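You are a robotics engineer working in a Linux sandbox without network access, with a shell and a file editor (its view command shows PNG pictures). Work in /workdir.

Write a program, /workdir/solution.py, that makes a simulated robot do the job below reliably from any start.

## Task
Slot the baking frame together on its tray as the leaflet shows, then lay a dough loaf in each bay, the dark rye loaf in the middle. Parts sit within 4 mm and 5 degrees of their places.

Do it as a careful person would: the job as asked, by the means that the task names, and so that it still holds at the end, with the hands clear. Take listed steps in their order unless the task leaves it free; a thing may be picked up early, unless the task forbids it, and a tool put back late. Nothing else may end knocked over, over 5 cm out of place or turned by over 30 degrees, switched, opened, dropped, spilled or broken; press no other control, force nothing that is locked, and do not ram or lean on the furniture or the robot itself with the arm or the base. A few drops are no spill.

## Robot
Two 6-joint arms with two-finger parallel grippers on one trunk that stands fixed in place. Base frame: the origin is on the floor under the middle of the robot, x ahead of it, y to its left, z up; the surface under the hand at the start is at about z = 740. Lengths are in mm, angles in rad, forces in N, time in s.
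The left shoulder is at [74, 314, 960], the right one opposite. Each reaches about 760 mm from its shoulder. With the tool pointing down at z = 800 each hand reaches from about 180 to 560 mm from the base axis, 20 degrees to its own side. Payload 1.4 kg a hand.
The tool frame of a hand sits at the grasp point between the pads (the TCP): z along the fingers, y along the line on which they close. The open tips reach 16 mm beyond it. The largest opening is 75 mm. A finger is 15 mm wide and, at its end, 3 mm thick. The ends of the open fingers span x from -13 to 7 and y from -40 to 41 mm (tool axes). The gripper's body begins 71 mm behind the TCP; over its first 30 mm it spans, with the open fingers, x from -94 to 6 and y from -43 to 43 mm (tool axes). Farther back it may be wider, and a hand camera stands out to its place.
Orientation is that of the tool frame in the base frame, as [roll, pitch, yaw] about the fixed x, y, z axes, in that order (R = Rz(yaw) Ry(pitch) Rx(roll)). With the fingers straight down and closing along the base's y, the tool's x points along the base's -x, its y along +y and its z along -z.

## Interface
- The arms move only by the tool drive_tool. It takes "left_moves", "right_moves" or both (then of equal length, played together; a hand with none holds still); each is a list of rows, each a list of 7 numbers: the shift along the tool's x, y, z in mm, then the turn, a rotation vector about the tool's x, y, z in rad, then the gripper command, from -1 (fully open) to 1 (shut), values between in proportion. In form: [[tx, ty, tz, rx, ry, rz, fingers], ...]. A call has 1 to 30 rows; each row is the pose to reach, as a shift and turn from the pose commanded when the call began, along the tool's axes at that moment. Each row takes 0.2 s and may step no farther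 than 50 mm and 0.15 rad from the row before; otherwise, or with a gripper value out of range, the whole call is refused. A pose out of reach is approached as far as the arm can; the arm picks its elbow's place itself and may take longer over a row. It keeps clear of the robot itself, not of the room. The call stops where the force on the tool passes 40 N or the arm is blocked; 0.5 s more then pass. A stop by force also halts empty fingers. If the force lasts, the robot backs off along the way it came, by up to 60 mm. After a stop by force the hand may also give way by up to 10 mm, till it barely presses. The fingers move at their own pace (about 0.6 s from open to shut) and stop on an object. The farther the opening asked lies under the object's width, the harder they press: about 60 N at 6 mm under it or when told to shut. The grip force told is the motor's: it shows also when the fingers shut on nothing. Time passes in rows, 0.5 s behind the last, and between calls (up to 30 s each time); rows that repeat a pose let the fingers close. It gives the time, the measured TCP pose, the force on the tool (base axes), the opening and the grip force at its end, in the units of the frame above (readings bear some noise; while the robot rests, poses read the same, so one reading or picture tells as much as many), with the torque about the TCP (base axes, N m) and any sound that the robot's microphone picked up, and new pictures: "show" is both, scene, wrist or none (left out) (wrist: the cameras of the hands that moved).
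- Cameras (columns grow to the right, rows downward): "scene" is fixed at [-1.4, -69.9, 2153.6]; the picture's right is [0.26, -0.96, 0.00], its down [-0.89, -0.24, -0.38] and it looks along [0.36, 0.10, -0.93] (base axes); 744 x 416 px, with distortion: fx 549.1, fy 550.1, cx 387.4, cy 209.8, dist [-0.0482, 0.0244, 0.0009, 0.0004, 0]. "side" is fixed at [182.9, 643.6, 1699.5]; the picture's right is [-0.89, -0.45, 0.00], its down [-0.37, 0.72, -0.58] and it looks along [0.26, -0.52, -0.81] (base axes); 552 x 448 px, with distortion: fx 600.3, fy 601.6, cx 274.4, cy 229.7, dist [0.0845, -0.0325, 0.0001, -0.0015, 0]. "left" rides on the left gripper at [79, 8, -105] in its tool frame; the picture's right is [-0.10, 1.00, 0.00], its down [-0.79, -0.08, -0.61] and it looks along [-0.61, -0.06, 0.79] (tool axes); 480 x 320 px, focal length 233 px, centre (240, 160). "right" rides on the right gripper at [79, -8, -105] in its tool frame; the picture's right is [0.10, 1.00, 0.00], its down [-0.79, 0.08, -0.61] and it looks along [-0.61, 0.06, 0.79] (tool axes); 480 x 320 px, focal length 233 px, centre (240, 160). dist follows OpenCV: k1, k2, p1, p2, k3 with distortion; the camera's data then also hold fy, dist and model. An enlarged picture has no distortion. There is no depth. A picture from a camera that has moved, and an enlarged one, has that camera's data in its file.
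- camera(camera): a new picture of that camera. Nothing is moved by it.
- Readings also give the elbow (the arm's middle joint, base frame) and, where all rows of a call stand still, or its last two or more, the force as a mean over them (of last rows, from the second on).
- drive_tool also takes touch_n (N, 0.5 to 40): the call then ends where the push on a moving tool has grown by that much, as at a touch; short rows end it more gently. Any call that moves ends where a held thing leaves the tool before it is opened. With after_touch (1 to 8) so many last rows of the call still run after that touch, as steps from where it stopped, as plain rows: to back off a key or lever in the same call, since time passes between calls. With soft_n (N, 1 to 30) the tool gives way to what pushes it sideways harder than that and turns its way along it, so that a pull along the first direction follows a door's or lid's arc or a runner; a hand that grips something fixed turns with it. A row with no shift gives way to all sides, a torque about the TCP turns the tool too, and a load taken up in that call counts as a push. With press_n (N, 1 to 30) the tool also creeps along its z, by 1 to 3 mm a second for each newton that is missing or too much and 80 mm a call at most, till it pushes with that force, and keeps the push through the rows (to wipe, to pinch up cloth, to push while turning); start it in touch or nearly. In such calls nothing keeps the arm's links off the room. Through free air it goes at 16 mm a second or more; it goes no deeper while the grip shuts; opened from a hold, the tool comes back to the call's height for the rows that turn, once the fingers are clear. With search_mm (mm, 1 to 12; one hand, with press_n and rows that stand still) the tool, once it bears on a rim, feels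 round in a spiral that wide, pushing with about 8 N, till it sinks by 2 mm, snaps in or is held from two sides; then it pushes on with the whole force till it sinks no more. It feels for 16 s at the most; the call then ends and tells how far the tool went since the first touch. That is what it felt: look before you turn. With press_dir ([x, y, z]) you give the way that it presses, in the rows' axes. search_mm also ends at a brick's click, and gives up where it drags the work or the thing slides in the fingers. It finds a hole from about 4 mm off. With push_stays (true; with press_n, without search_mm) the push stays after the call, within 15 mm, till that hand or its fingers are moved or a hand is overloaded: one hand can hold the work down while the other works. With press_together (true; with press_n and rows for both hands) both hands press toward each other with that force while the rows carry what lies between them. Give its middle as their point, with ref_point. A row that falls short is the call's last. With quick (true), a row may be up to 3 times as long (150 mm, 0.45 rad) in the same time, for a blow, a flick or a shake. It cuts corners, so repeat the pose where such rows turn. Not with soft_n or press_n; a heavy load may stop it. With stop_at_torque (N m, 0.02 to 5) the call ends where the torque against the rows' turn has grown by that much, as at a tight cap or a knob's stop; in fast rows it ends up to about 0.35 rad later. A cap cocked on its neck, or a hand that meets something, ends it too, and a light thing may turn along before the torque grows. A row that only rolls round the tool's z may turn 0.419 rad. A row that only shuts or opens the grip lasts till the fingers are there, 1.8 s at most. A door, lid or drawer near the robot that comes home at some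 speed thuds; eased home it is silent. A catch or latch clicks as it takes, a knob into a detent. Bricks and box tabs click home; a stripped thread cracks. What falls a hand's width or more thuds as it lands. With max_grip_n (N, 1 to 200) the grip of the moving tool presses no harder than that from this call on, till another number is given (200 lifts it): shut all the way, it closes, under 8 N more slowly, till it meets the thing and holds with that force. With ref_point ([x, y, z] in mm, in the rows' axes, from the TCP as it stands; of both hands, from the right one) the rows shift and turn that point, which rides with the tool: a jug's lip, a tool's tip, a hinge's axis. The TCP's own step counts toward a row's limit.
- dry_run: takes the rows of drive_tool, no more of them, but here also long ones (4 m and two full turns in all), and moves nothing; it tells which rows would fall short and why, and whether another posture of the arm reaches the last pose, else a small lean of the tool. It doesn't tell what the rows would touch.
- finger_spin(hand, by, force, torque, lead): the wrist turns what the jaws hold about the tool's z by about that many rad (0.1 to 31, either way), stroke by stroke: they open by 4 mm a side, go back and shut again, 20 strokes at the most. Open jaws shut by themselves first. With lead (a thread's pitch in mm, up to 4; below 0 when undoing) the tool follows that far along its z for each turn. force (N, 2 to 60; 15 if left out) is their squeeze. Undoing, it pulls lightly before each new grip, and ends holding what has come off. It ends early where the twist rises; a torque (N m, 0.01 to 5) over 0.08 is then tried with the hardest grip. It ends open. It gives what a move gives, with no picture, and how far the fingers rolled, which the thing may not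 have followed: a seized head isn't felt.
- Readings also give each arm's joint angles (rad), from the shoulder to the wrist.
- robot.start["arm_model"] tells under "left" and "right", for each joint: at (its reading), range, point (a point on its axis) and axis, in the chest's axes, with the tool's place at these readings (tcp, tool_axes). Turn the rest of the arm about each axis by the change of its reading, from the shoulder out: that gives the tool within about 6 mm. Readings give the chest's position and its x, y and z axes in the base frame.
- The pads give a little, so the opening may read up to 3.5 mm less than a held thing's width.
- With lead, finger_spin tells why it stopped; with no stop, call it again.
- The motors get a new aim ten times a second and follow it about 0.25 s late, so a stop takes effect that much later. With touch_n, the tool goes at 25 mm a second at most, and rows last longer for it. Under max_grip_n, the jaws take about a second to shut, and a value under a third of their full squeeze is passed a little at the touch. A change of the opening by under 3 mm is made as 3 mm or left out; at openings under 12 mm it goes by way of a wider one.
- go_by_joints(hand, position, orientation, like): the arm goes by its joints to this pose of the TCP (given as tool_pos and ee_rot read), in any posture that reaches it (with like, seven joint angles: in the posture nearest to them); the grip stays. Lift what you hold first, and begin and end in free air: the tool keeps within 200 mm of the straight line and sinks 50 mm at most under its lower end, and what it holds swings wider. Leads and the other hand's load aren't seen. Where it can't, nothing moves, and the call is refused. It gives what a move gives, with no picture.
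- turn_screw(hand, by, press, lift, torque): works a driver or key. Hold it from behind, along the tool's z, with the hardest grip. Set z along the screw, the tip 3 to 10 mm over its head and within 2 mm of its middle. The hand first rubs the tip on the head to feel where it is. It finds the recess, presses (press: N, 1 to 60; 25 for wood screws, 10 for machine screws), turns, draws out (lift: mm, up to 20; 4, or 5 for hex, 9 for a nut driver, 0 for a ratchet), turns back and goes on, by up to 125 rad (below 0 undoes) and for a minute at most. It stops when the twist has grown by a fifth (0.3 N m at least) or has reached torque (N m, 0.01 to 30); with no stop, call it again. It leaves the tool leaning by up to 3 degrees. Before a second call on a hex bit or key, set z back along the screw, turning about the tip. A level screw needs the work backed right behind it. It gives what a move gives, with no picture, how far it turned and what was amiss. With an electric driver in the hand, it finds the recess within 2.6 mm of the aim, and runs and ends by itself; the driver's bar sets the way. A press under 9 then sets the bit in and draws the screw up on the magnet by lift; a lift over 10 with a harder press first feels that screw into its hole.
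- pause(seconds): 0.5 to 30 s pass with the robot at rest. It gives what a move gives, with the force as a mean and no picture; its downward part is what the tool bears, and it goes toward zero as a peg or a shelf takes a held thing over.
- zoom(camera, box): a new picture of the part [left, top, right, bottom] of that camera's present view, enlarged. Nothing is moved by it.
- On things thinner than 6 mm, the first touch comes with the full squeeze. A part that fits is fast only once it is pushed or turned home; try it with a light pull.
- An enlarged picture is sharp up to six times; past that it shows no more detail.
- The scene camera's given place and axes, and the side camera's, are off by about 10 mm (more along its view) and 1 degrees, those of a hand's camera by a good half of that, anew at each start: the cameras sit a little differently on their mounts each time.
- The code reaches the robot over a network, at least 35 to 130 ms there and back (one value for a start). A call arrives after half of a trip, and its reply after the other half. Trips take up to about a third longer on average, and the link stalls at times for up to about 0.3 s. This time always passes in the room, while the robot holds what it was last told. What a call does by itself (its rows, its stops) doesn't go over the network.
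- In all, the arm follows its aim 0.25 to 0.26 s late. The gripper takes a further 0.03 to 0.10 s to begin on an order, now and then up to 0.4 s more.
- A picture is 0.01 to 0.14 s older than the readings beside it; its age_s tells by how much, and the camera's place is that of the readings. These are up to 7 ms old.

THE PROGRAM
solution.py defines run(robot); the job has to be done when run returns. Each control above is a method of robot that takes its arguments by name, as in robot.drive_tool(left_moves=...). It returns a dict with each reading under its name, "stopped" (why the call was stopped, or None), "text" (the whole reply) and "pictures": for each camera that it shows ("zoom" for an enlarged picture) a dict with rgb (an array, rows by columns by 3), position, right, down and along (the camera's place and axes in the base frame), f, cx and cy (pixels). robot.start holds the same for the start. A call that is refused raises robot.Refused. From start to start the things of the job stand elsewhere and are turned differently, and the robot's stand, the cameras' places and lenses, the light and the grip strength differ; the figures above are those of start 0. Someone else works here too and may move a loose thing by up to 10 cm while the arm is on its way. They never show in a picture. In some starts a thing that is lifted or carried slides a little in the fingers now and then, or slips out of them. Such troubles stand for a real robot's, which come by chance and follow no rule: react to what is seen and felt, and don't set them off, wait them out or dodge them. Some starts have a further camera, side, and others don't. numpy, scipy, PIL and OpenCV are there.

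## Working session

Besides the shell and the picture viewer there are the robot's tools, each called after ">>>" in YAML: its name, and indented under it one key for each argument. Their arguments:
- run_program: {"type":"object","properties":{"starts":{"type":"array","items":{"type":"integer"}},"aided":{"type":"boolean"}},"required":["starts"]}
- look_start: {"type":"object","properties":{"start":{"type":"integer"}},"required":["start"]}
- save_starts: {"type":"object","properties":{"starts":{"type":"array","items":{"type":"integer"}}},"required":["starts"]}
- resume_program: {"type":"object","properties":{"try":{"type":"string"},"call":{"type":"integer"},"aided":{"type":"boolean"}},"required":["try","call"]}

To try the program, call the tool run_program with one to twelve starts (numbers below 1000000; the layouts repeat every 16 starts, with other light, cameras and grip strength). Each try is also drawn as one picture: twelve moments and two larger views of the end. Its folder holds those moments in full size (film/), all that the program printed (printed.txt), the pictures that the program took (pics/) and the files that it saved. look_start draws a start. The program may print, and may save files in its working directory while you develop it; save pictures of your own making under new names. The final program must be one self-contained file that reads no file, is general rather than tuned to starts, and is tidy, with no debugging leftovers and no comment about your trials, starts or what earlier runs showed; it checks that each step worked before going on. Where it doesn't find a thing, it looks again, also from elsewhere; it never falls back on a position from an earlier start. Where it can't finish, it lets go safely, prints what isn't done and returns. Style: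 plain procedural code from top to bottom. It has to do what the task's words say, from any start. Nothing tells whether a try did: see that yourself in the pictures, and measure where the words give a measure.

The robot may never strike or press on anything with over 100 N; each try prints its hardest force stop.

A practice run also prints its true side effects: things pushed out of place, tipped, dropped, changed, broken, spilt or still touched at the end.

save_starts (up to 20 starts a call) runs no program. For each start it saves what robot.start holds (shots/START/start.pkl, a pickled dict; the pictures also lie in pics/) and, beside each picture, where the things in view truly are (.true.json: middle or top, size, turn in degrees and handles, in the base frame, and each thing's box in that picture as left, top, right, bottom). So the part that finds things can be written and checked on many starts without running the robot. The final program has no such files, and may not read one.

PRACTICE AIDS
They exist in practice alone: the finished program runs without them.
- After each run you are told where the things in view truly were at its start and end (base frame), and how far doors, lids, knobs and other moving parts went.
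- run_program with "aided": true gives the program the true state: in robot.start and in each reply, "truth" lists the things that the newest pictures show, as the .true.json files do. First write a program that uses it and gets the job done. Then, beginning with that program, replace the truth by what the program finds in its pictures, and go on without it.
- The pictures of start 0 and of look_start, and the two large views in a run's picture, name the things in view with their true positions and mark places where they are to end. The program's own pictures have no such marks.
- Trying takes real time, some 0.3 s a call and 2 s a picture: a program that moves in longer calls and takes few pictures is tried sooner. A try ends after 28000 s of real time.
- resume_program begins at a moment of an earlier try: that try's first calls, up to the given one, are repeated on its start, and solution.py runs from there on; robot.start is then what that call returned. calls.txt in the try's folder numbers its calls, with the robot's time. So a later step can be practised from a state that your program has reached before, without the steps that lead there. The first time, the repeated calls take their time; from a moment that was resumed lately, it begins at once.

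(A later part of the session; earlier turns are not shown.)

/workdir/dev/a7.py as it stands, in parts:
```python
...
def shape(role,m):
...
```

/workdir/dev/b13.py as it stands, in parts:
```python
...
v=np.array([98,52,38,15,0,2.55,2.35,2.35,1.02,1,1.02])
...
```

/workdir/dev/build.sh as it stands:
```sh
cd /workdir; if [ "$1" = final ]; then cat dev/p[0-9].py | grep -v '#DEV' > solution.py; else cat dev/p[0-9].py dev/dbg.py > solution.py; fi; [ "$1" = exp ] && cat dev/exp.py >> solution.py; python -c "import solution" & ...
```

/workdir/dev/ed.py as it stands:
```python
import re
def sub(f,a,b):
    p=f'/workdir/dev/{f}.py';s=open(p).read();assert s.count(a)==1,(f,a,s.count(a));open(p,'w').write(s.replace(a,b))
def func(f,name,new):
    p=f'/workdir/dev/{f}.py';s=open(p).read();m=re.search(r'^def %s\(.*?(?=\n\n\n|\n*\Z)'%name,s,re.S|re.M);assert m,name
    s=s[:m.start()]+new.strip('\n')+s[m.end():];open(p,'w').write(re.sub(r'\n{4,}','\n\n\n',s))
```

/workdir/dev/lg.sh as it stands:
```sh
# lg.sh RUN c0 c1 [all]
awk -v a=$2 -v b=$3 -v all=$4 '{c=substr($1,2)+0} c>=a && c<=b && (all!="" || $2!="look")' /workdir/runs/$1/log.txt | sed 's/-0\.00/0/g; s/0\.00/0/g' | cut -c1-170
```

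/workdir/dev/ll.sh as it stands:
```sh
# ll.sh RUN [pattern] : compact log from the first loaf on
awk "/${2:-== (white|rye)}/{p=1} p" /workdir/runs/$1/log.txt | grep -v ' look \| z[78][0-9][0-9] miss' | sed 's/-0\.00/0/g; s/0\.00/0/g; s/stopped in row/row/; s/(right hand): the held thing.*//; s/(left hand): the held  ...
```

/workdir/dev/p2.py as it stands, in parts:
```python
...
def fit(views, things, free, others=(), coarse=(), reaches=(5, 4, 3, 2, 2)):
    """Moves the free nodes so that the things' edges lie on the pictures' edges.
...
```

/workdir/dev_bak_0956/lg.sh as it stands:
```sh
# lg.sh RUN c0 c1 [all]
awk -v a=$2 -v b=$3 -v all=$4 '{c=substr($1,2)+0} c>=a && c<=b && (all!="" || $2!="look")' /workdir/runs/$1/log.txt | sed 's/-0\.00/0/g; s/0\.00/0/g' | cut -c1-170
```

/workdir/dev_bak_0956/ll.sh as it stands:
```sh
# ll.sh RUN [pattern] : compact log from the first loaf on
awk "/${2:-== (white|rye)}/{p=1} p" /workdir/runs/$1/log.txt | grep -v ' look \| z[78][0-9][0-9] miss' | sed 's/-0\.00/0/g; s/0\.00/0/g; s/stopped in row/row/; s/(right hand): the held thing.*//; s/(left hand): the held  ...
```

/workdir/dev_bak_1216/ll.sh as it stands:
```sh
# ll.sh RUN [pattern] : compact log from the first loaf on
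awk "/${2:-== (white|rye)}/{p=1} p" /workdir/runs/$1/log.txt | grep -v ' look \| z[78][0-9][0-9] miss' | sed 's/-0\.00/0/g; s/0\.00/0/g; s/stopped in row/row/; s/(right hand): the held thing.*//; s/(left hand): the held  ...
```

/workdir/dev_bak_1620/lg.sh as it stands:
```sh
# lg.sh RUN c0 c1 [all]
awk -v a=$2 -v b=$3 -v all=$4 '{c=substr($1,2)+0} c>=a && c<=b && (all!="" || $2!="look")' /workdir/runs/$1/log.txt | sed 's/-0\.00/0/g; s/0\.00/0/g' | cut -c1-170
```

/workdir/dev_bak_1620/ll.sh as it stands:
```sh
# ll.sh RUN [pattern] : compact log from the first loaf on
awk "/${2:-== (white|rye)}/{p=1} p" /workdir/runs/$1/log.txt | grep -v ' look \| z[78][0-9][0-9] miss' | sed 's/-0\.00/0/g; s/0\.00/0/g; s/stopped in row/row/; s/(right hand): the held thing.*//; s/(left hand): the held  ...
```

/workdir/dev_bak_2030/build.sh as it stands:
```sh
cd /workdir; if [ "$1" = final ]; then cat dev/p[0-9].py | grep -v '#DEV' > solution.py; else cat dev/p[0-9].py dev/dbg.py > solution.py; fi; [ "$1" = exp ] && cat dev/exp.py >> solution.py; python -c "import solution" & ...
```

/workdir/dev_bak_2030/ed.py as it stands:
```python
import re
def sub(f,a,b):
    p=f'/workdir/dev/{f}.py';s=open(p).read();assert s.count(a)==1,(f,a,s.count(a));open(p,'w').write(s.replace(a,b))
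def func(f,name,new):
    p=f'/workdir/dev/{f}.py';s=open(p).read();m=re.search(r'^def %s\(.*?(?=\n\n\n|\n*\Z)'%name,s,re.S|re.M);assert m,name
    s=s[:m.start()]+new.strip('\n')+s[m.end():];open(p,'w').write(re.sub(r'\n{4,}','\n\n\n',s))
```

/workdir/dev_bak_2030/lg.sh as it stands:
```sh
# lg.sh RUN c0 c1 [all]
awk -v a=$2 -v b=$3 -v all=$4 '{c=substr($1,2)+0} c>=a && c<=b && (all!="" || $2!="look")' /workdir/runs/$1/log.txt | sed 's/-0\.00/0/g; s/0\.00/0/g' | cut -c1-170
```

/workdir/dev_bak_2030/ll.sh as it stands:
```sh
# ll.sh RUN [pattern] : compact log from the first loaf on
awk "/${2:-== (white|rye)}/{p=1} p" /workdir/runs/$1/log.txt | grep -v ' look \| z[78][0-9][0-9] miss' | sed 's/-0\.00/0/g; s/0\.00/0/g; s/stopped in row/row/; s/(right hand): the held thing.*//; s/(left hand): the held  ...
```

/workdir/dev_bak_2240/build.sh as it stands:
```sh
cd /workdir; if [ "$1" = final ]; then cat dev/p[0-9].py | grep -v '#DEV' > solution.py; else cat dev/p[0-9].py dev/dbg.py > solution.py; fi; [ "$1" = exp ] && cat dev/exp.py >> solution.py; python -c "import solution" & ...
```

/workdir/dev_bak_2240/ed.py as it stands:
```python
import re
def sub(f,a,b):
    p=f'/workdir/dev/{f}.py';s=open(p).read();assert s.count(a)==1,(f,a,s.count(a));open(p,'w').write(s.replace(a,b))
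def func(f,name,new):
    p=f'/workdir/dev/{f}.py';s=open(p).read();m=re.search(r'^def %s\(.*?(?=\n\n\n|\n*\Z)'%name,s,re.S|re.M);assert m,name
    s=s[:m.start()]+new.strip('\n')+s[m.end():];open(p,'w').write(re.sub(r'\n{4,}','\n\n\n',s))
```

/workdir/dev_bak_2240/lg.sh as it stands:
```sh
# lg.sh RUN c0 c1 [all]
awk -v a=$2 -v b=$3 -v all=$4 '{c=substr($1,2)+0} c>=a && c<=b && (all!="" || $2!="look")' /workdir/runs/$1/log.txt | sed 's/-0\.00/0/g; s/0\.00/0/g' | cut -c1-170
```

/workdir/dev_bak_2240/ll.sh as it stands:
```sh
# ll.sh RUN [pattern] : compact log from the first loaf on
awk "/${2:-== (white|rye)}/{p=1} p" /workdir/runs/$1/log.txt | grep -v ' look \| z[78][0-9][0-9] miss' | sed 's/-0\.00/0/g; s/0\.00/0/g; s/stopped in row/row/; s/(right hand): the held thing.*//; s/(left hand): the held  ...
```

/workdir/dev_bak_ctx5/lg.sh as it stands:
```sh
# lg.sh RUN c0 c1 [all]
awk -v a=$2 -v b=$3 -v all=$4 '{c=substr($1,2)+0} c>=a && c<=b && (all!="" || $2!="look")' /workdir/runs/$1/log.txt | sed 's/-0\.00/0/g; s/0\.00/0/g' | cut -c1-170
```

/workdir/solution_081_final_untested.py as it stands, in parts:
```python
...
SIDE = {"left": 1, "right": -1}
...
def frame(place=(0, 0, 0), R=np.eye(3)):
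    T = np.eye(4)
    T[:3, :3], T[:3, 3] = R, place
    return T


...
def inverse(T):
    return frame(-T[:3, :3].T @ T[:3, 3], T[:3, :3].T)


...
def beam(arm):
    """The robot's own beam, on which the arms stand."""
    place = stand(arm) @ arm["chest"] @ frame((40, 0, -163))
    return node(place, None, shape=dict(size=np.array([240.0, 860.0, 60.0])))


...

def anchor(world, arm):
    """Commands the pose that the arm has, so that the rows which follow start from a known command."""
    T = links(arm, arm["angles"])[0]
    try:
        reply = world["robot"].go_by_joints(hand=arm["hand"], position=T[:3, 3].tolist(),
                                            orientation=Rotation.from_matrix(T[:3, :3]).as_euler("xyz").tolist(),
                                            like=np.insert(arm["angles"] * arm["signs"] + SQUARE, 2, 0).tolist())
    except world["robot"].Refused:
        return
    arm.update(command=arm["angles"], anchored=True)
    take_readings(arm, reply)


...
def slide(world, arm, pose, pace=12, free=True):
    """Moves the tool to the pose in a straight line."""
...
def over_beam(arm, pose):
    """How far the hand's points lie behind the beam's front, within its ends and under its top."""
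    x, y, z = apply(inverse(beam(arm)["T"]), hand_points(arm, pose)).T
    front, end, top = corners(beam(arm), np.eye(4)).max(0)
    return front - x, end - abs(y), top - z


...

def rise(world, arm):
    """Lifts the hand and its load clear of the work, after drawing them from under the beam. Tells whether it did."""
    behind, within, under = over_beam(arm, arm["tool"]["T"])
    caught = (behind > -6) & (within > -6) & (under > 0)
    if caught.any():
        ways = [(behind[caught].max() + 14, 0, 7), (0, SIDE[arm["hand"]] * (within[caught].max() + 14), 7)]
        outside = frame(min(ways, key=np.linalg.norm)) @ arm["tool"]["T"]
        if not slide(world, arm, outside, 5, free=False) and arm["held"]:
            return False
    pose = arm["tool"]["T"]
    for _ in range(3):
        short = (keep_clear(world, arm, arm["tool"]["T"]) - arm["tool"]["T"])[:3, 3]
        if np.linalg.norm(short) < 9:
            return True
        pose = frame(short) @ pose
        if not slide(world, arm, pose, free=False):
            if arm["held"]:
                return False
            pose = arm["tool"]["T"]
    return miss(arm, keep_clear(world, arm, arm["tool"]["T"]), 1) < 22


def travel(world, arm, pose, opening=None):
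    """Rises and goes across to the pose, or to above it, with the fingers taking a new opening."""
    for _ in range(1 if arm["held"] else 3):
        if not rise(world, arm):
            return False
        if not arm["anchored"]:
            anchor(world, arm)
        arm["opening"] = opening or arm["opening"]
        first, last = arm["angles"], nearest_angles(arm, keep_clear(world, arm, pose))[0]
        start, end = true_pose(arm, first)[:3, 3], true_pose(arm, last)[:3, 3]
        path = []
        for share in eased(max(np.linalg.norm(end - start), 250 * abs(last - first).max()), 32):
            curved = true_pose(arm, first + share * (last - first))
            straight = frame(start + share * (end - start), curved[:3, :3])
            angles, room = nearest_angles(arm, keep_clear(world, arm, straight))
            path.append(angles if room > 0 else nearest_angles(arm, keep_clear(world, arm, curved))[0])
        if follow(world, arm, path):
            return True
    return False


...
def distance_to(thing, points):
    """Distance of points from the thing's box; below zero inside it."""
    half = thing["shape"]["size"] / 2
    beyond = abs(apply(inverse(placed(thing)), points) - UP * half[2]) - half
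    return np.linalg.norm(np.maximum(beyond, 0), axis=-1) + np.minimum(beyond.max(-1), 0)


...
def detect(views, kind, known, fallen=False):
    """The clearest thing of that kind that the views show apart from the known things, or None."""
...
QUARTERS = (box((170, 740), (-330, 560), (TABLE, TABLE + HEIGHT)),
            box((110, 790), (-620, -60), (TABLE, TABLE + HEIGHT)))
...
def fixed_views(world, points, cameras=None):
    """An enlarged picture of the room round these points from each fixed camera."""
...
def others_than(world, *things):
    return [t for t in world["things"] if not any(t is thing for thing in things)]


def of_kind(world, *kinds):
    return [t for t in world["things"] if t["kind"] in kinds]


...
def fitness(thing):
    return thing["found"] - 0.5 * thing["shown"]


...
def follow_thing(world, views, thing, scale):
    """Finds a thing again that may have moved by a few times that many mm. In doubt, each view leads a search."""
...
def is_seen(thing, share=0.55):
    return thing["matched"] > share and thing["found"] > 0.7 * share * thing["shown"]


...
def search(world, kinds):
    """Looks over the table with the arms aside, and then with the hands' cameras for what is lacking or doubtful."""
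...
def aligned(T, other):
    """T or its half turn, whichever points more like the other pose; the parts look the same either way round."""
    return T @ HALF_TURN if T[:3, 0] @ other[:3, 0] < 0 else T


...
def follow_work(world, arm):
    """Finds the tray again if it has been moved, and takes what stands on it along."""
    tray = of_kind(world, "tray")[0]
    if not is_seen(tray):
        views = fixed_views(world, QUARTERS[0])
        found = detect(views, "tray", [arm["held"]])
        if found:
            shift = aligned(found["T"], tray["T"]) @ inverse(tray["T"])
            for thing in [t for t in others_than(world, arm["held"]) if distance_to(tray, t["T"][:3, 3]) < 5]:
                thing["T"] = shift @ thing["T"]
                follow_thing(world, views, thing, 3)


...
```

```bash
cd /workdir; sh dev/ll.sh 081_start405 . 260 | tail -22
```

```text
 found tray 0.7 0.9 (415.6 -10.7 740.0) yaw 91.6 tilt -0 -0.0; found long 0.7 0.8 (550.4 -34.6 740.0) yaw 93.2; found long 0.7 0.9 (631.9 -12 740.0) yaw 85.0; found cross 0.6 0.8 (446.7 199.6 740.0) yaw 5.7; found cross 0.6 0.8 (391.5 247.7 740.0) yaw 5.6; fou
c34   long -63.5 R4(u20 t16 l-12); gm 2.3; in hand [1.6 -0 3.7 | -0.1 -0.1 0.4] w11.6 f59.8; left at [-0.5 -0.3 0 | 0 0 0.0];
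c71   long 63.5 R9(u20 t32 l-24); gm 1.6; in hand [2.1 -0.2 0.5 | 0.1 0.5 0.4] w11.6 f60.2; left at [0.3 0.5 0 | 0 0 -0.0];
c116   cross -132 L5(u20 t39); gm 1.7; in hand [0.7 0 0.4 | -0 0.4 -0.1] w11.4 f60.4; dipped [1.2 -0.6 4.9 | -0 0 0.2]; seated [-0.1 -0.7 -0.1 | -0 0.1 -0.3]; left at [-0.4 0.8 0 | 0 0 -0.2];
c169   cross -44 L1(u40 t8); gm 1.5; in hand [-0.2 -0.1 -1.6 | 0 2 0.0] w11.4 f60.0; dipped [0.1 -0.6 2.8 | 0.2 0.3 0.1]; seated [-0.2 -0.2 1.2 | 0.1 0 -0.0]; left at [0.2 0.2 0 | 0 0 0.0];
c205   cross 44 L0(u20 t-0); gm 0.7; in hand [0 -0.1 1.4 | 0 -0.6 -0.1] w11.5 f60.2; dipped [-0.4 -0.4 0.8 | -0.6 -0.4 0.0]; seated [0.7 -0.2 0.1 | -0.1 -0.4 0.2]; left at [-0.1 -0.5 0 | 0 0 0.1];
c240   cross 132 L0(u40 t8); gm 2.3; in hand [2.2 0.1 -1.3 | 0 0.5 0.1] w11.4 f59.9; dipped [-0.2 -0.1 0.6 | 0.5 0.9 0.0]; seated [-0.8 0.5 0.3 | 0.2 0 0]; left at [0.5 -0.4 -0 | 0 0 -0.0];
c277   white 88 R1(u6 t16); gm 0.5; shut w46.2 f3.1; in hand [0.2 -0 0.1 | 0 -0.8 -0.3] w46.1 f3.0; left at [-0.4 -0.4 -0 | 0 0 -0.2];
c322   rye 0 R0(u5 t8); gm 1.1; shut w46.5 f2.7; STOPPED row 10; DROPPED width 25.0; SEARCH;
c488   white -88 R0(u3 t-0); gm 0.5; shut w44.3 f4.9; STOPPED row 11; DROPPED width 27.5; SEARCH; found white 0.9 0.8 (382.6 -222.7 746.2) yaw 57.2 tilt 0.5 0.3; examined white 126/126 (381.5 -224.7 740.2) yaw 56.6 tilt 0.1 0.1; hover 0.1;
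c517   white -88 R1(u6 t16); gm 0.8; shut w43.1 f6.3; STOPPED row 9; DROPPED width 21.8; SEARCH; found white 0.9 0.8 (375.8 -222.2 745.3) yaw 46.3 tilt 1 1.0; examined white 126/126 (374.9 -223.6 739.9) yaw 46.9 tilt 0.2 1.5; hover -0.2;
c545   white -88 R3(u1 t-8); gm 9.4; SEARCH;
c564   white -88 R4(u8 t24); gm 1.0; shut w44.3 f4.5; in hand [-2 -0.1 -1.6 | 0 -1 0.7] w44.3 f4.5; left at [0.9 0.1 0 | 0 0 0.7]; before l(0.6 -0 -0.0) l(0.3 0.4 -0.0) c(0.4 0.1 -0.0) c(0.4 -0.5 0.1) c(0.7 -0.2 0.0) c(0.6 -0.3 0.0) w(-0.8 1 1.0) r(inf inf inf
```

```bash
cd /workdir; sh dev/lg.sh 081_start405 322 345 1 | cut -c1-170; sh dev/lg.sh 081_start405 488 566 | cut -c1-170; python - <<'EOF'
import pickle,numpy as np
np.set_printoptions(suppress=True,linewidth=200,precision=3)
M,L=pickle.load(open('runs/081_start405/log.pkl','rb'))
for m in M:
    if m['h']=='right' and (329<=m['c']<=336 or 496<=m['c']<=502 or 525<=m['c']<=530): print(m['c'],m['h'],m['T'][:3,3].round(1),np.array(m['f']),m['w'])
EOF
grep -n WEIGHT dev/p[13].py; sed -n 330,336p runs/081_start405/calls.txt
```

```text
c322   look 377/388 831/881 330/365 r d[-0.1 -0.6 0.3 | 0.14 -0.01 0.03] w:0.80
c322 left at [-0.4 -0.4 -0.0 | 0 0 -0.29]
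c322 == rye 0.0 R0(u5 t8)
c326   look 106/106 107/113 75/81 r d[0.2 -1.3 -0.5 | 0.08 -0.03 -0.01] r:0.92
c328   look 73/78 r d[-0.1 -0.1 -0.3 | -0.01 -0.02 0.01]
c331   look 80/86 r d[-0.0 0.0 -0.2 | 0 0.02 0]
c331 grip miss 1.1
c332 shut w46.5 f2.7
c333 STOPPED stopped in row 10 (right hand): the held thing left the tool; the commanded
c333 DROPPED width 25.0
c334 SEARCH
c342   look 30/38 r d[-1.0 -0.4 -0.0 | 0.05 -0.16 0.16]
c344   look 79/79 r d[0.4 0.2 -0.4 | -0.24 0.14 -0.04]
c488 == white -88.0 R0(u3 t-0)
c497 grip miss 0.5
c498 shut w44.3 f4.9
c500 STOPPED stopped in row 11 (right hand): the held thing left the tool; the commanded
c500 DROPPED width 27.5
c501 SEARCH
c507 found white 0.91 0.81 (382.6 -222.7 746.2) yaw 57.27 tilt 0.5 0.3
c517 examined white 126/126 (381.5 -224.7 740.2) yaw 56.66 tilt 0.1 0.1
c517 hover 0.1
c517 == white -88.0 R1(u6 t16)
c525 grip miss 0.8
c526 shut w43.1 f6.3
c527 STOPPED stopped in row 9 (right hand): the held thing left the tool; the commanded 
c527 DROPPED width 21.8
c529 SEARCH
c535 found white 0.90 0.81 (375.8 -222.2 745.3) yaw 46.36 tilt 1.0 1.0
c545 examined white 126/126 (374.9 -223.6 739.9) yaw 46.93 tilt 0.2 1.5
c545 hover -0.2
c545 == white -88.0 R3(u1 t-8)
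c557 grip miss 9.4
c559 SEARCH
c564 == white -88.0 R4(u8 t24)
329 right [ 270.7 -361.9  815.1] [ 0.  -0.6  0.2] 70.3
330 right [ 272.6 -366.5  775.3] [0.1 2.3 3.5] 70.3
332 right [ 271.5 -366.   774.2] [-0.4  2.1  3.6] 46.5
333 right [ 271.7 -365.9  843.3] [ 0.7 -0.3  0.3] 25.0
333 right [ 271.7 -365.9  843.3] [ 0.7 -0.3  0.3] 25.0
334 right [ 271.7 -365.9  843.3] [0.2 0.4 0.5] 37.0
335 right [ 271.7 -365.9  843.3] [-0.3 -0.2  1.4] 37.0
336 right [ 169.7 -539.8  971.2] [-2.3  7.1 -2.4] 37.0
496 right [ 365.4 -377.2  775.8] [-0.7 -1.1  3.1] 69.0
498 right [ 365.7 -377.   775.5] [-0.3 -1.   3.3] 44.3
499 right [ 364.  -376.3  871. ] [ 0.1 -1.9 -4. ] 44.3
500 right [ 398.3 -176.5  874.9] [-0.3  0.  -0.4] 27.5
500 right [ 398.3 -176.5  874.9] [-0.3  0.  -0.4] 27.5
501 right [ 398.3 -176.5  874.9] [-0.6 -0.1 -0.5] 39.5
502 right [ 398.3 -176.5  874.9] [ 0.5  0.8 -0.1] 39.5
526 right [ 379.  -229.1  764. ] [-4.6 -1.9  2.1] 43.1
527 right [ 381.9 -228.6  831.3] [ 0.2 -0.7 -0.6] 21.8
527 right [ 381.9 -228.6  831.3] [ 0.2 -0.7 -0.6] 21.8
528 right [ 381.9 -228.7  831.3] [ 0.9 -0.6  0.2] 33.8
529 right [ 383.9 -228.3  847. ] [ 2.1  0.4 -3.1] 33.8
530 right [ 383.7 -228.3  846.9] [-0.1  0.1  0.1] 33.8
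dev/p1.py:29:WEIGHT = {"long": 1.15, "cross": 0.65, "rye": 1.2, "white": 1.2}
330 521.3 s drive_tool
331 521.4 s camera
332 525.0 s drive_tool
333 528.3 s drive_tool
334 529.9 s drive_tool
335 530.6 s go_by_joints
336 534.6 s drive_tool
```

View /workdir/runs/081_start405/film.png

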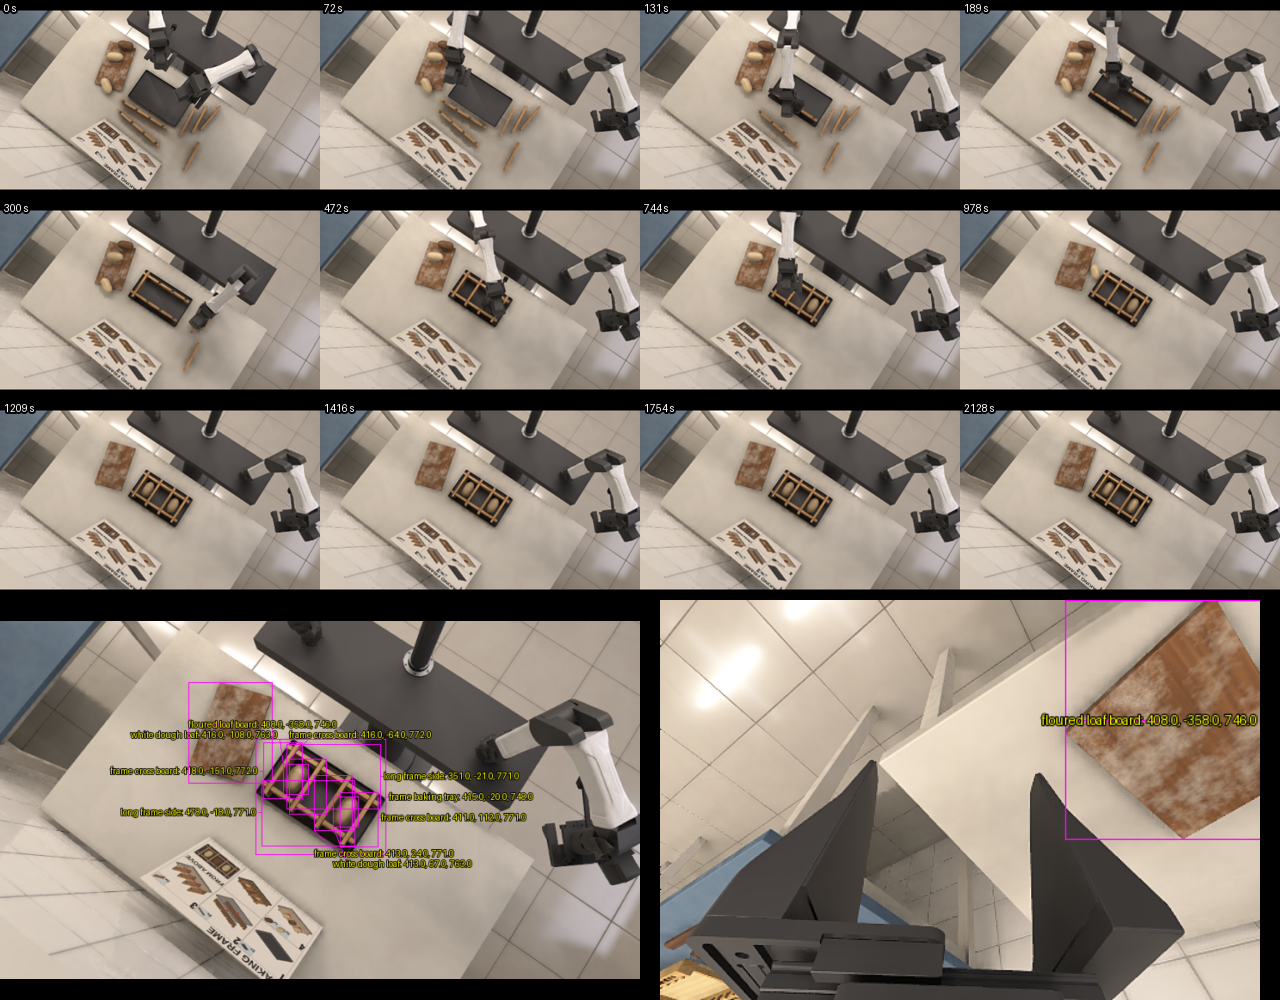

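```bash
cd /workdir; cat > dev/s1.py <<'EOF'
import glob,re,collections
S=collections.defaultdict(lambda:[0,0,0,0,set(),set()])
for f in sorted(glob.glob('/workdir/runs/*/log.txt')):
    n=int(f.split('/')[-2][:3]);name=f.split('/')[-2]
    if n in(33,34,36,72) or 44<=n<=61 or 65<=n<=71 or 74<=n<=79 or n<20: continue
    g='5N' if n<58 else 'bounded' if n<80 else '4N'
    cur=None;ev=[]
    for l in open(f):
        m=re.match(r'c\d+ == (white|rye|long|cross|detour|nudge|drag|stand|turn|aside|swivel|clear)\b(.*)',l)
        if m:
            lean=re.search(r' l(-?\d+)',m[2]);cur=[m[1] if m[1]!='detour' else None,abs(int(lean[1])) if lean else 0,False,False];ev.append(cur)
        elif cur and 'grip miss' in l and float(l.split()[-1])<8: cur[2]=True
        elif cur and 'DROPPED' in l: cur[3]=True
    L=[e for e in ev if e[0] in('white','rye') and e[2] and e[1]<15];B=[e for e in ev if e[0] in('long','cross') and e[2]]
    s=S[g];s[0]+=len(L);s[1]+=sum(e[3] for e in L);s[2]+=len(B);s[3]+=sum(e[3] for e in B);s[4].add(name)
    if any(e[3] for e in L+B): print(g,name,'loaf %d/%d board %d/%d'%(sum(e[3] for e in L),len(L),sum(e[3] for e in B),len(B)))
for g,s in S.items(): print(g,'runs',len(s[4]),'loaf drops %d/%d'%(s[1],s[0]),'board drops %d/%d'%(s[3],s[2]))
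EOF
python dev/s1.py
```

```text
5N 020_start10 loaf 0/0 board 1/1
5N 020_start59 loaf 0/0 board 1/1
5N 021_start10 loaf 2/3 board 2/8
5N 021_start59 loaf 0/0 board 3/7
5N 022_start118 loaf 2/5 board 1/8
5N 027_start143 loaf 3/5 board 0/6
5N 029_start1 loaf 3/4 board 0/6
5N 029_start10 loaf 1/2 board 0/6
5N 029_start5 loaf 1/2 board 1/7
5N 031_start10 loaf 1/4 board 0/6
5N 031_start3 loaf 1/4 board 1/7
5N 031_start5 loaf 1/4 board 0/6
5N 032_start162 loaf 0/0 board 1/3
5N 032_start173 loaf 0/6 board 1/7
5N 041_start176 loaf 0/3 board 1/7
bounded 062_start172 loaf 0/3 board 1/7
bounded 063_start1018 loaf 1/4 board 0/6
bounded 063_start143 loaf 0/3 board 1/7
bounded 064_start143 loaf 0/0 board 1/3
bounded 073_start300 loaf 0/0 board 1/1
bounded 073_start301 loaf 0/3 board 1/7
bounded 073_start304 loaf 0/3 board 1/7
4N 080_start300 loaf 1/5 board 1/7
4N 081_start405 loaf 3/5 board 0/6
4N 081_start409 loaf 1/4 board 0/5
4N 081_start414 loaf 0/3 board 1/7
5N runs 99 loaf drops 15/175 board drops 13/373
bounded runs 24 loaf drops 1/70 board drops 6/140
4N runs 18 loaf drops 5/57 board drops 2/113
```

```bash
cd /workdir; for f in runs/*/log.txt; do s=$(echo $f | sed 's/.*start\([0-9]*\).*/\1/'); n=$(echo $f | cut -c6-8); if [ $((s%16)) = 11 ] && [ $n -ge 30 ]; then echo "## $f"; grep -A9 "== rye 0.0 X" $f | grep -v look | grep -E "detour|SHORT|skim|FAILED" | cut -c1-130; fi; done; echo; grep -c SHORT runs/0[3-8]*/log.txt | grep -v ":0" | tr '\n' ' '; grep -n "def beam" -A14 dev/p3.py; grep -n "def foot" -A5 dev/p3.py
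```

```text
## runs/032_start171/log.txt
c300 == detour R29(u-10 t-39 l6) (300.0 -410.0 752.0) yaw 45.00 tilt 0.0 0.0
## runs/041_start187/log.txt
c376 == detour R27(u-8 t-32 l6) (270.0 -380.0 752.0) yaw 135.00 tilt 0.0 0.0
c387 skim inf
## runs/073_start315/log.txt
c319 == detour R20(u-10 t-39) (270.0 -410.0 752.0) yaw 45.00 tilt 0.0 0.0
c329 skim inf
## runs/078_start315/log.txt
## runs/079_start315/log.txt
## runs/081_start411/log.txt
c305 == detour R24(u-9 t-32 l12) (300.0 -410.0 752.0) yaw 45.00 tilt 0.0 0.0
c315 skim inf
c316 SHORT row 3 (row 3: the arm would meet the robot's body; short by 4.0 mm and 0.0 rad)
c339 == detour R32(u-5 t-39) (300.0 -380.0 752.0) yaw 22.50 tilt 0.0 0.0
c347 skim inf
c348 SHORT row 3 (row 3: the arm would meet the robot's body; short by 5.0 mm and 0.0 rad)

runs/031_start10/log.txt:1 runs/033_start14/log.txt:1 runs/034_start2/log.txt:65 runs/037_start194/log.txt:2 runs/039_start204/log.txt:1 runs/062_start172/log.txt:1 runs/072_start129/log.txt:2 runs/080_start300/log.txt:2 runs/081_start411/log.txt:6 runs/081_start412/log.txt:1 166:def beam(arm):
167-    """The robot's own beam, on which the arms stand."""
168-    place = stand(arm) @ arm["chest"] @ frame((40, 0, -163))
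169-    return node(place, None, shape=dict(size=np.array([240.0, 860.0, 60.0])))
170-
171-
172-def arm_blocks(arm):
173-    """Blocks that enclose the gripper, its camera and the arm's links."""
174-    blocks = list(apply(arm["tool"]["T"], np.vstack([gripper_blocks(arm["width"]), [HAND_CAMERA]])))
175-    _, points, axes = links(arm, arm["angles"])
176-    points = apply(stand(arm), points)
177-    rod = apply(arm["tool"]["T"], [(80, 0, -115), (-20, 0, -140)])
178-    for a, b, r in ((*points[0:2], 40), (*points[1:3], 45), (*points[2:4], 55), (*points[3:5], 45), (*rod, 10)):
179-        along = unit(b - a)
180-        across = unit(np.cross(along, axes[1] + 0.01))
161:def foot(arm):
162-    """A point on the upright axis about which the arm swings."""
163-    return apply(stand(arm) @ arm["chest"], arm["points"][0])
164-
165-
166-def beam(arm):
```

```bash
cd /workdir; python - <<'EOF'
import cv2,numpy as np,glob
d='runs/081_start411/'
print(sorted(f[-8:] for f in glob.glob(d+'l3[01]?.jpg')))
ims=[cv2.imread(d+f) for f in ('l309.jpg','l314.jpg') if cv2.imread(d+f) is not None]
ims+=[cv2.imread(f) for f in sorted(glob.glob(d+'l43?.jpg'))[:1]]
print([i.shape for i in ims])
W=1400
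ims=[cv2.resize(i,(W,int(i.shape[0]*W/i.shape[1]))) if i.shape[1]>W else cv2.copyMakeBorder(i,0,0,0,W-i.shape[1],cv2.BORDER_CONSTANT) for i in ims]
cv2.imwrite('/tmp/v.jpg',np.vstack(ims))
import pickle
np.set_printoptions(suppress=True,linewidth=200,precision=3)
M,L=pickle.load(open(d+'log.pkl','rb'))
for m in M:
    if m['h']=='right' and (313<=m['c']<=322): print(m['c'],m['h'],m['T'][:3,3].round(1),m['T'][:3,2],m['q'],m['cmd'],m['w'])
EOF
```

```text
['l305.jpg', 'l308.jpg', 'l310.jpg', 'l312.jpg']
[(417, 2232, 3)]
313 right [ 177.4 -447.3  766.9] [-0.41   0.16  -0.898] [-0.661  0.612  0.625 -0.785 -0.127  0.759] [-0.676  0.613  0.625 -0.802 -0.114  0.771] 60.1
314 right [ 177.3 -447.1  766.8] [-0.412  0.16  -0.897] [-0.66   0.614  0.624 -0.785 -0.13   0.754] [-0.661  0.633  0.625 -0.804 -0.144  0.744] 60.1
315 right [ 177.1 -448.1  766.2] [-0.415  0.155 -0.897] [-0.66   0.619  0.623 -0.788 -0.136  0.752] [-0.661  0.633  0.625 -0.804 -0.144  0.744] 44.9
316 right [ 177.4 -448.6  766.6] [-0.415  0.153 -0.897] [-0.66   0.618  0.621 -0.786 -0.138  0.752] [-0.727  0.636  0.547 -0.707 -0.181  0.815] 44.9
316 right [ 177.4 -448.6  766.6] [-0.415  0.153 -0.897] [-0.66   0.618  0.621 -0.786 -0.138  0.752] [-0.727  0.636  0.547 -0.707 -0.181  0.815] 44.9
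317 right [ 177.3 -448.6  766.5] [-0.416  0.153 -0.896] [-0.66   0.62   0.621 -0.786 -0.138  0.752] [-0.725  0.635  0.547 -0.706 -0.182  0.814] 44.9
317 right [ 177.3 -448.6  766.5] [-0.416  0.153 -0.896] [-0.66   0.62   0.621 -0.786 -0.138  0.752] [-0.725  0.635  0.547 -0.706 -0.182  0.814] 44.9
318 right [ 177.3 -448.5  766.6] [-0.417  0.153 -0.896] [-0.66   0.62   0.62  -0.784 -0.138  0.752] [-0.725  0.636  0.547 -0.705 -0.182  0.814] 44.9
318 right [ 177.3 -448.5  766.6] [-0.417  0.153 -0.896] [-0.66   0.62   0.62  -0.784 -0.138  0.752] [-0.725  0.636  0.547 -0.705 -0.182  0.814] 44.9
319 right [ 177.2 -448.9  766.6] [-0.417  0.153 -0.896] [-0.661  0.62   0.619 -0.784 -0.139  0.752] [-0.66   0.62   0.62  -0.784 -0.138  0.752] 44.9
320 right [ 176.4 -448.1  767.4] [-0.42   0.157 -0.894] [-0.661  0.62   0.62  -0.776 -0.138  0.754] [-0.661  0.62   0.619 -0.784 -0.139  0.752] 59.1
321 right [ 192.  -454.8  807.8] [-0.445  0.167 -0.88 ] [-0.64   0.558  0.5   -0.566 -0.134  0.737] [-0.634  0.52   0.501 -0.574 -0.12   0.725] 59.1
322 right [ 203.  -455.6  857. ] [-0.465  0.17  -0.869] [-0.616  0.479  0.391 -0.353 -0.131  0.717] [-0.608  0.445  0.386 -0.355 -0.113  0.703] 59.1[ WARN:0@0.055] global loadsave.cpp:275 findDecoder imread_('runs/081_start411/l309.jpg'): can't open/read file: check file path/integrity
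[ WARN:0@0.055] global loadsave.cpp:275 findDecoder imread_('runs/081_start411/l314.jpg'): can't open/read file: check file path/integrity
```

View /tmp/v.jpg

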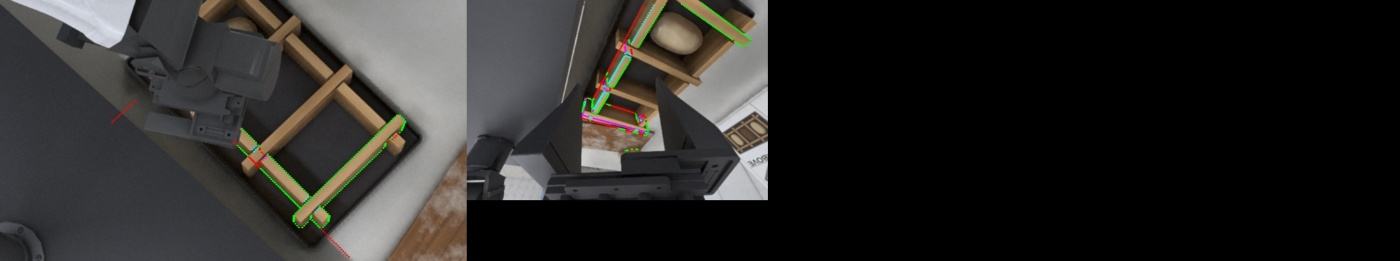

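```bash
cd /workdir; cat > solution.py <<'EOF'
import numpy as np
from scipy.spatial.transform import Rotation
def run(robot):
    s=robot.start
    R=Rotation.from_euler('xyz',s['right_ee_rot']).as_matrix()
    print(s['right_tool_pos'],s['right_ee_rot'],s['chest position'])
    for d in [(0,-20,7),(0,-20,0),(0,-20,20),(20,0,7),(20,0,0),(15,-15,7),(15,-15,20),(0,0,20),tuple(-25*R[:,2]),(10,0,20),(0,20,7),(-10,-20,7)]:
        t=R.T@np.array(d,float)
        r=robot.dry_run(right_moves=[[*map(float,t*k),0,0,0,1] for k in (.25,.5,1,2)])
        print(np.round(d),r['text'][:330].replace('\n',' '))
EOF
python - <<'EOF'
import pickle,glob,numpy as np
for f in sorted(glob.glob('/workdir/runs/*/log.pkl')):
    try: M,L=pickle.load(open(f,'rb'))
    except Exception: continue
    c=np.array([t['centre'] for l in L if l.get('truth') for t in l['truth'] if 'tray' in t['name']])
    if len(c) and np.ptp(c[:,:2],axis=0).max()>8: print(f.split('/')[-2],np.ptp(c[:,:2],axis=0))
EOF
```

```text
012_start28 [ 0. 18.]
029_start1 [48. 32.]
029_start5 [13. 31.]
034_start12 [ 28. 278.]
066_start1011 [ 7. 48.]
```

>>> resume_program:
  try: "081_start411"
  call: 315
  aided: true

```text
start 411: the program ran to its end; ended at 556 s after 12 calls; force stops 0; side effects: frame loaf0 is still touched; picture: runs/082_start411/film.png
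truly, at the start (base frame, mm): frame baking tray middle [307.0, -78.0, 748.0], turned -93.0 degrees; long frame side middle [473.0, -95.0, 767.0], turned -81.0 degrees; long frame side middle [543.0, -47.0, 767.0], turned -89.0 degrees; frame cross board middle [304.0, 168.0, 767.0], turned 15.0 degrees; frame cross board middle [365.0, 231.0, 767.0], turned -9.0 degrees; frame cross board middle [341.0, 297.0, 767.0], turned -2.0 degrees; frame cross board middle [279.0, 385.0, 767.0], turned 37.0 degrees; rye dough loaf middle [162.0, -447.0, 759.0], turned 2.0 degrees; white dough loaf middle [309.0, -290.0, 766.0], turned -174.0 degrees; white dough loaf middle [447.0, -437.0, 771.0], turned 55.0 degrees; floured loaf board middle [344.0, -388.0, 746.0], turned -83.0 degrees; baking frame leaflet middle [699.0, 18.0, 873.0], turned -83.0 degrees
truly, at the end (base frame, mm): frame baking tray middle [307.0, -78.0, 748.0], turned -93.0 degrees; long frame side middle [371.0, -82.0, 771.0], turned -93.0 degrees; long frame side middle [244.0, -74.0, 771.0], turned -93.0 degrees; frame cross board middle [300.0, -210.0, 771.0], turned -4.0 degrees; frame cross board middle [310.0, -34.0, 772.0], turned -4.0 degrees; frame cross board middle [305.0, -122.0, 771.0], turned -4.0 degrees; frame cross board middle [315.0, 53.0, 772.0], turned -4.0 degrees; rye dough loaf middle [161.0, -448.0, 759.0], turned 2.0 degrees; white dough loaf middle [315.0, 9.0, 763.0], turned 179.0 degrees; white dough loaf middle [447.0, -437.0, 771.0], turned 55.0 degrees; floured loaf board middle [344.0, -388.0, 746.0], turned -83.0 degrees
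[167.7, -450.1, 765.8] [2.91, -0.415, -2.969] [-0.2, -0.1, 960.1]
[  0 -20   7] every row is in reach
[  0 -20   0] every row is in reach
[  0 -20  20] every row is in reach
[20  0  7] every row is in reach
[20  0  0] every row is in reach
[ 15 -15   7] every row is in reach
[ 15 -15  20] every row is in reach
[ 0  0 20] right hand would fall short: row 3, 4 (row 3: the arm would meet the robot's body; short by 6.0 mm and 0.0 rad; no clear posture reaches the last pose from here)
[11. -4. 22.] every row is in reach
[10  0 20] every row is in reach
[ 0 20  7] every row is in reach
[-10 -20   7] every row is in reach
```

```bash
cd /workdir; cat > /tmp/e5.py <<'EOF'
exec(open('/workdir/dev/ed.py').read())
sub('p4','''def rise(world, arm):
    """Lifts the hand and its load clear of the work, after drawing them from under the beam. Tells whether it did."""
    behind, within, under = over_beam(arm, arm["tool"]["T"])
    caught = (behind > -6) & (within > -6) & (under > 0)
    if caught.any():
        ways = [(behind[caught].max() + 14, 0, 7), (0, SIDE[arm["hand"]] * (within[caught].max() + 14), 7)]
        outside = frame(min(ways, key=np.linalg.norm)) @ arm["tool"]["T"]
        if not slide(world, arm, outside, 5, free=False) and arm["held"]:
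            return False
    pose = arm["tool"]["T"]
''','''def leave_beam(world, arm):
    """Draws the hand and its load from under the beam, ahead or past its end. Tells whether they are out."""
    pose = arm["tool"]["T"]
    behind, within, under = over_beam(arm, pose)
    caught = (behind > -6) & (within > -6) & (under > 0)
    if not caught.any():
        return True
    ahead, aside = behind[caught].max() + 14, within[caught].max() + 14
    for x, y in [(aside / 2, aside)] * bool(aside < ahead) + [(ahead, 0)]:
        anchor(world, arm)
        if slide(world, arm, frame((x, SIDE[arm["hand"]] * y, 7)) @ pose, 5, free=False):
            return True
    return False


def rise(world, arm):
    """Lifts the hand and its load clear of the work. Tells whether it did."""
    if not leave_beam(world, arm) and arm["held"]:
        return False
    pose = arm["tool"]["T"]
''')
sub('p4','''        if not arm["anchored"]:
            anchor(world, arm)
''','''        anchor(world, arm)
''')
sub('p4','''    """Commands the pose that the arm has, so that the rows which follow start from a known command."""
''','''    """If the arm's command isn't known, commands the pose that it has, so that the next rows start from there."""
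    if arm["anchored"]:
        return
''')
sub('p7','''    tray = of_kind(world, "tray")[0]
    if not is_seen(tray):
        views = fixed_views(world, QUARTERS[0])
        found = detect(views, "tray", [arm["held"]])
        if found:
            shift = aligned(found["T"], tray["T"]) @ inverse(tray["T"])
            for thing in [t for t in others_than(world, arm["held"]) if distance_to(tray, t["T"][:3, 3]) < 5]:
                thing["T"] = shift @ thing["T"]
                follow_thing(world, views, thing, 3)
''','''    tray, views = of_kind(world, "tray")[0], fixed_views(world, QUARTERS[0])
    work = [t for t in others_than(world, arm["held"]) if distance_to(tray, t["T"][:3, 3]) < 5]
    fit(views, world["things"], work, reaches=(2,))
    if fitness(tray) >= 0 or not (found := detect(views, "tray", [arm["held"]])):
        return
    shift = aligned(found["T"], tray["T"]) @ inverse(tray["T"])
    shifted = [dict(thing, T=shift @ thing["T"]) for thing in work]
    for thing in shifted:
        follow_thing(dict(world, things=others_than(world, *work) + shifted), views, thing, 3)
    if sum(map(fitness, shifted)) > max(0, sum(map(fitness, work))):
        for thing, moved in zip(work, shifted):
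            thing.update(moved)
''')
EOF
python /tmp/e5.py; grep -n "anchor" dev/p*.py | grep -v anchored; grep -n "^def fit" -A62 dev/p2.py
```

```text
dev/p4.py:29:def anchor(world, arm):
dev/p4.py:221:        anchor(world, arm)
dev/p4.py:249:        anchor(world, arm)
208:def fit(views, things, free, others=(), coarse=(), reaches=(5, 4, 3, 2, 2)):
209-    """Moves the free nodes so that the things' edges lie on the pictures' edges.
210-
211-    Things and views get "shown" and "found": how much outline should be seen, and how much of it was.
212-    A thing's "matched" and "worst" are the shares that were found in its best and its worst view.
213-    Returns the covariance of the free nodes.
214-    """
215-    others, priors = list(others), [n["T"] for n in free]
216-    for _ in range(2 if coarse else 0):
217-        drift = np.concatenate([step_between(T, n["T"]) for c in coarse for T, n in zip(priors, free) if n is c])
218-        for n, step in zip(coarse, coarse_fit(views, things, others, coarse, drift).reshape(-1, 6)):
219-            n["T"] = nudge(n["T"], step)
220-    prior_info = np.linalg.inv(joint_cov(free))
221-    info = prior_info
222-    for reach in reaches:
223-        matches = []
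224-        for seen in sightings(views, things, others):
225-            pixels = pixel_rates(seen, [])[0]
226-            shift, clear = match_edges(seen, pixels, round(reach * seen["slack"]))
227-            matches.append((seen, pixels + seen["normals"] * shift[:, None], clear))
228-        for _ in range(3):
229-            info = prior_info.copy()
230-            pull = -prior_info @ np.array([step_between(T, n["T"]) for T, n in zip(priors, free)]).ravel()
231-            for seen, target, clear in matches:
232-                pixels, J = pixel_rates(seen, free)
233-                seen["miss"] = np.sum((target - pixels) * seen["normals"], 1)
234-                rows = np.einsum("nk,nkd->nd", seen["normals"], J)
235-                weight = seen["weight"] * clear ** 2 / (1 + (seen["miss"] / (0.35 * reach * seen["slack"])) ** 2) ** 1.5
236-                info += rows.T @ (rows * weight[:, None])
237-                pull += rows.T @ (weight * seen["miss"])
238-            for n, step in zip(free, np.linalg.solve(info, pull).reshape(-1, 6)):
239-                n["T"] = nudge(n["T"], step)
240-    for item in things + views:
241-        item.update(shown=0.0, found=0.0, matched=0.0, worst=1.0)
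242-    for seen, _, clear in matches:
243-        thing, weight = seen["thing"], seen["worth"] * seen["outline"]
244-        found = weight @ ((clear > 0.2) & (abs(seen["miss"]) < 1.5 * seen["slack"]))
245-        shown = max(found, weight.sum() * thing["shape"].get("showing", 1))
246-        thing["matched"] = max(thing["matched"], found / (shown + 5))
247-        thing["worst"] = min(thing["worst"], (found + 10) / (shown + 10))
248-        for item in (thing, seen["view"]):
249-            item.update(shown=item["shown"] + shown, found=item["found"] + found)
250-    DEBUG(views, matches)  #DEV
251-    return np.linalg.inv(info)
```

```bash
cd /workdir; sh dev/build.sh final; python dev/unused.py; awk 'length>120' solution.py; sh dev/build.sh
```

```text
2405 solution.py
unused top: ['run']
tooth_grip shadows {'take'}
plan_handover unused {'row'}
run UNDEFINED {'trouble'}
2516 solution.py
```

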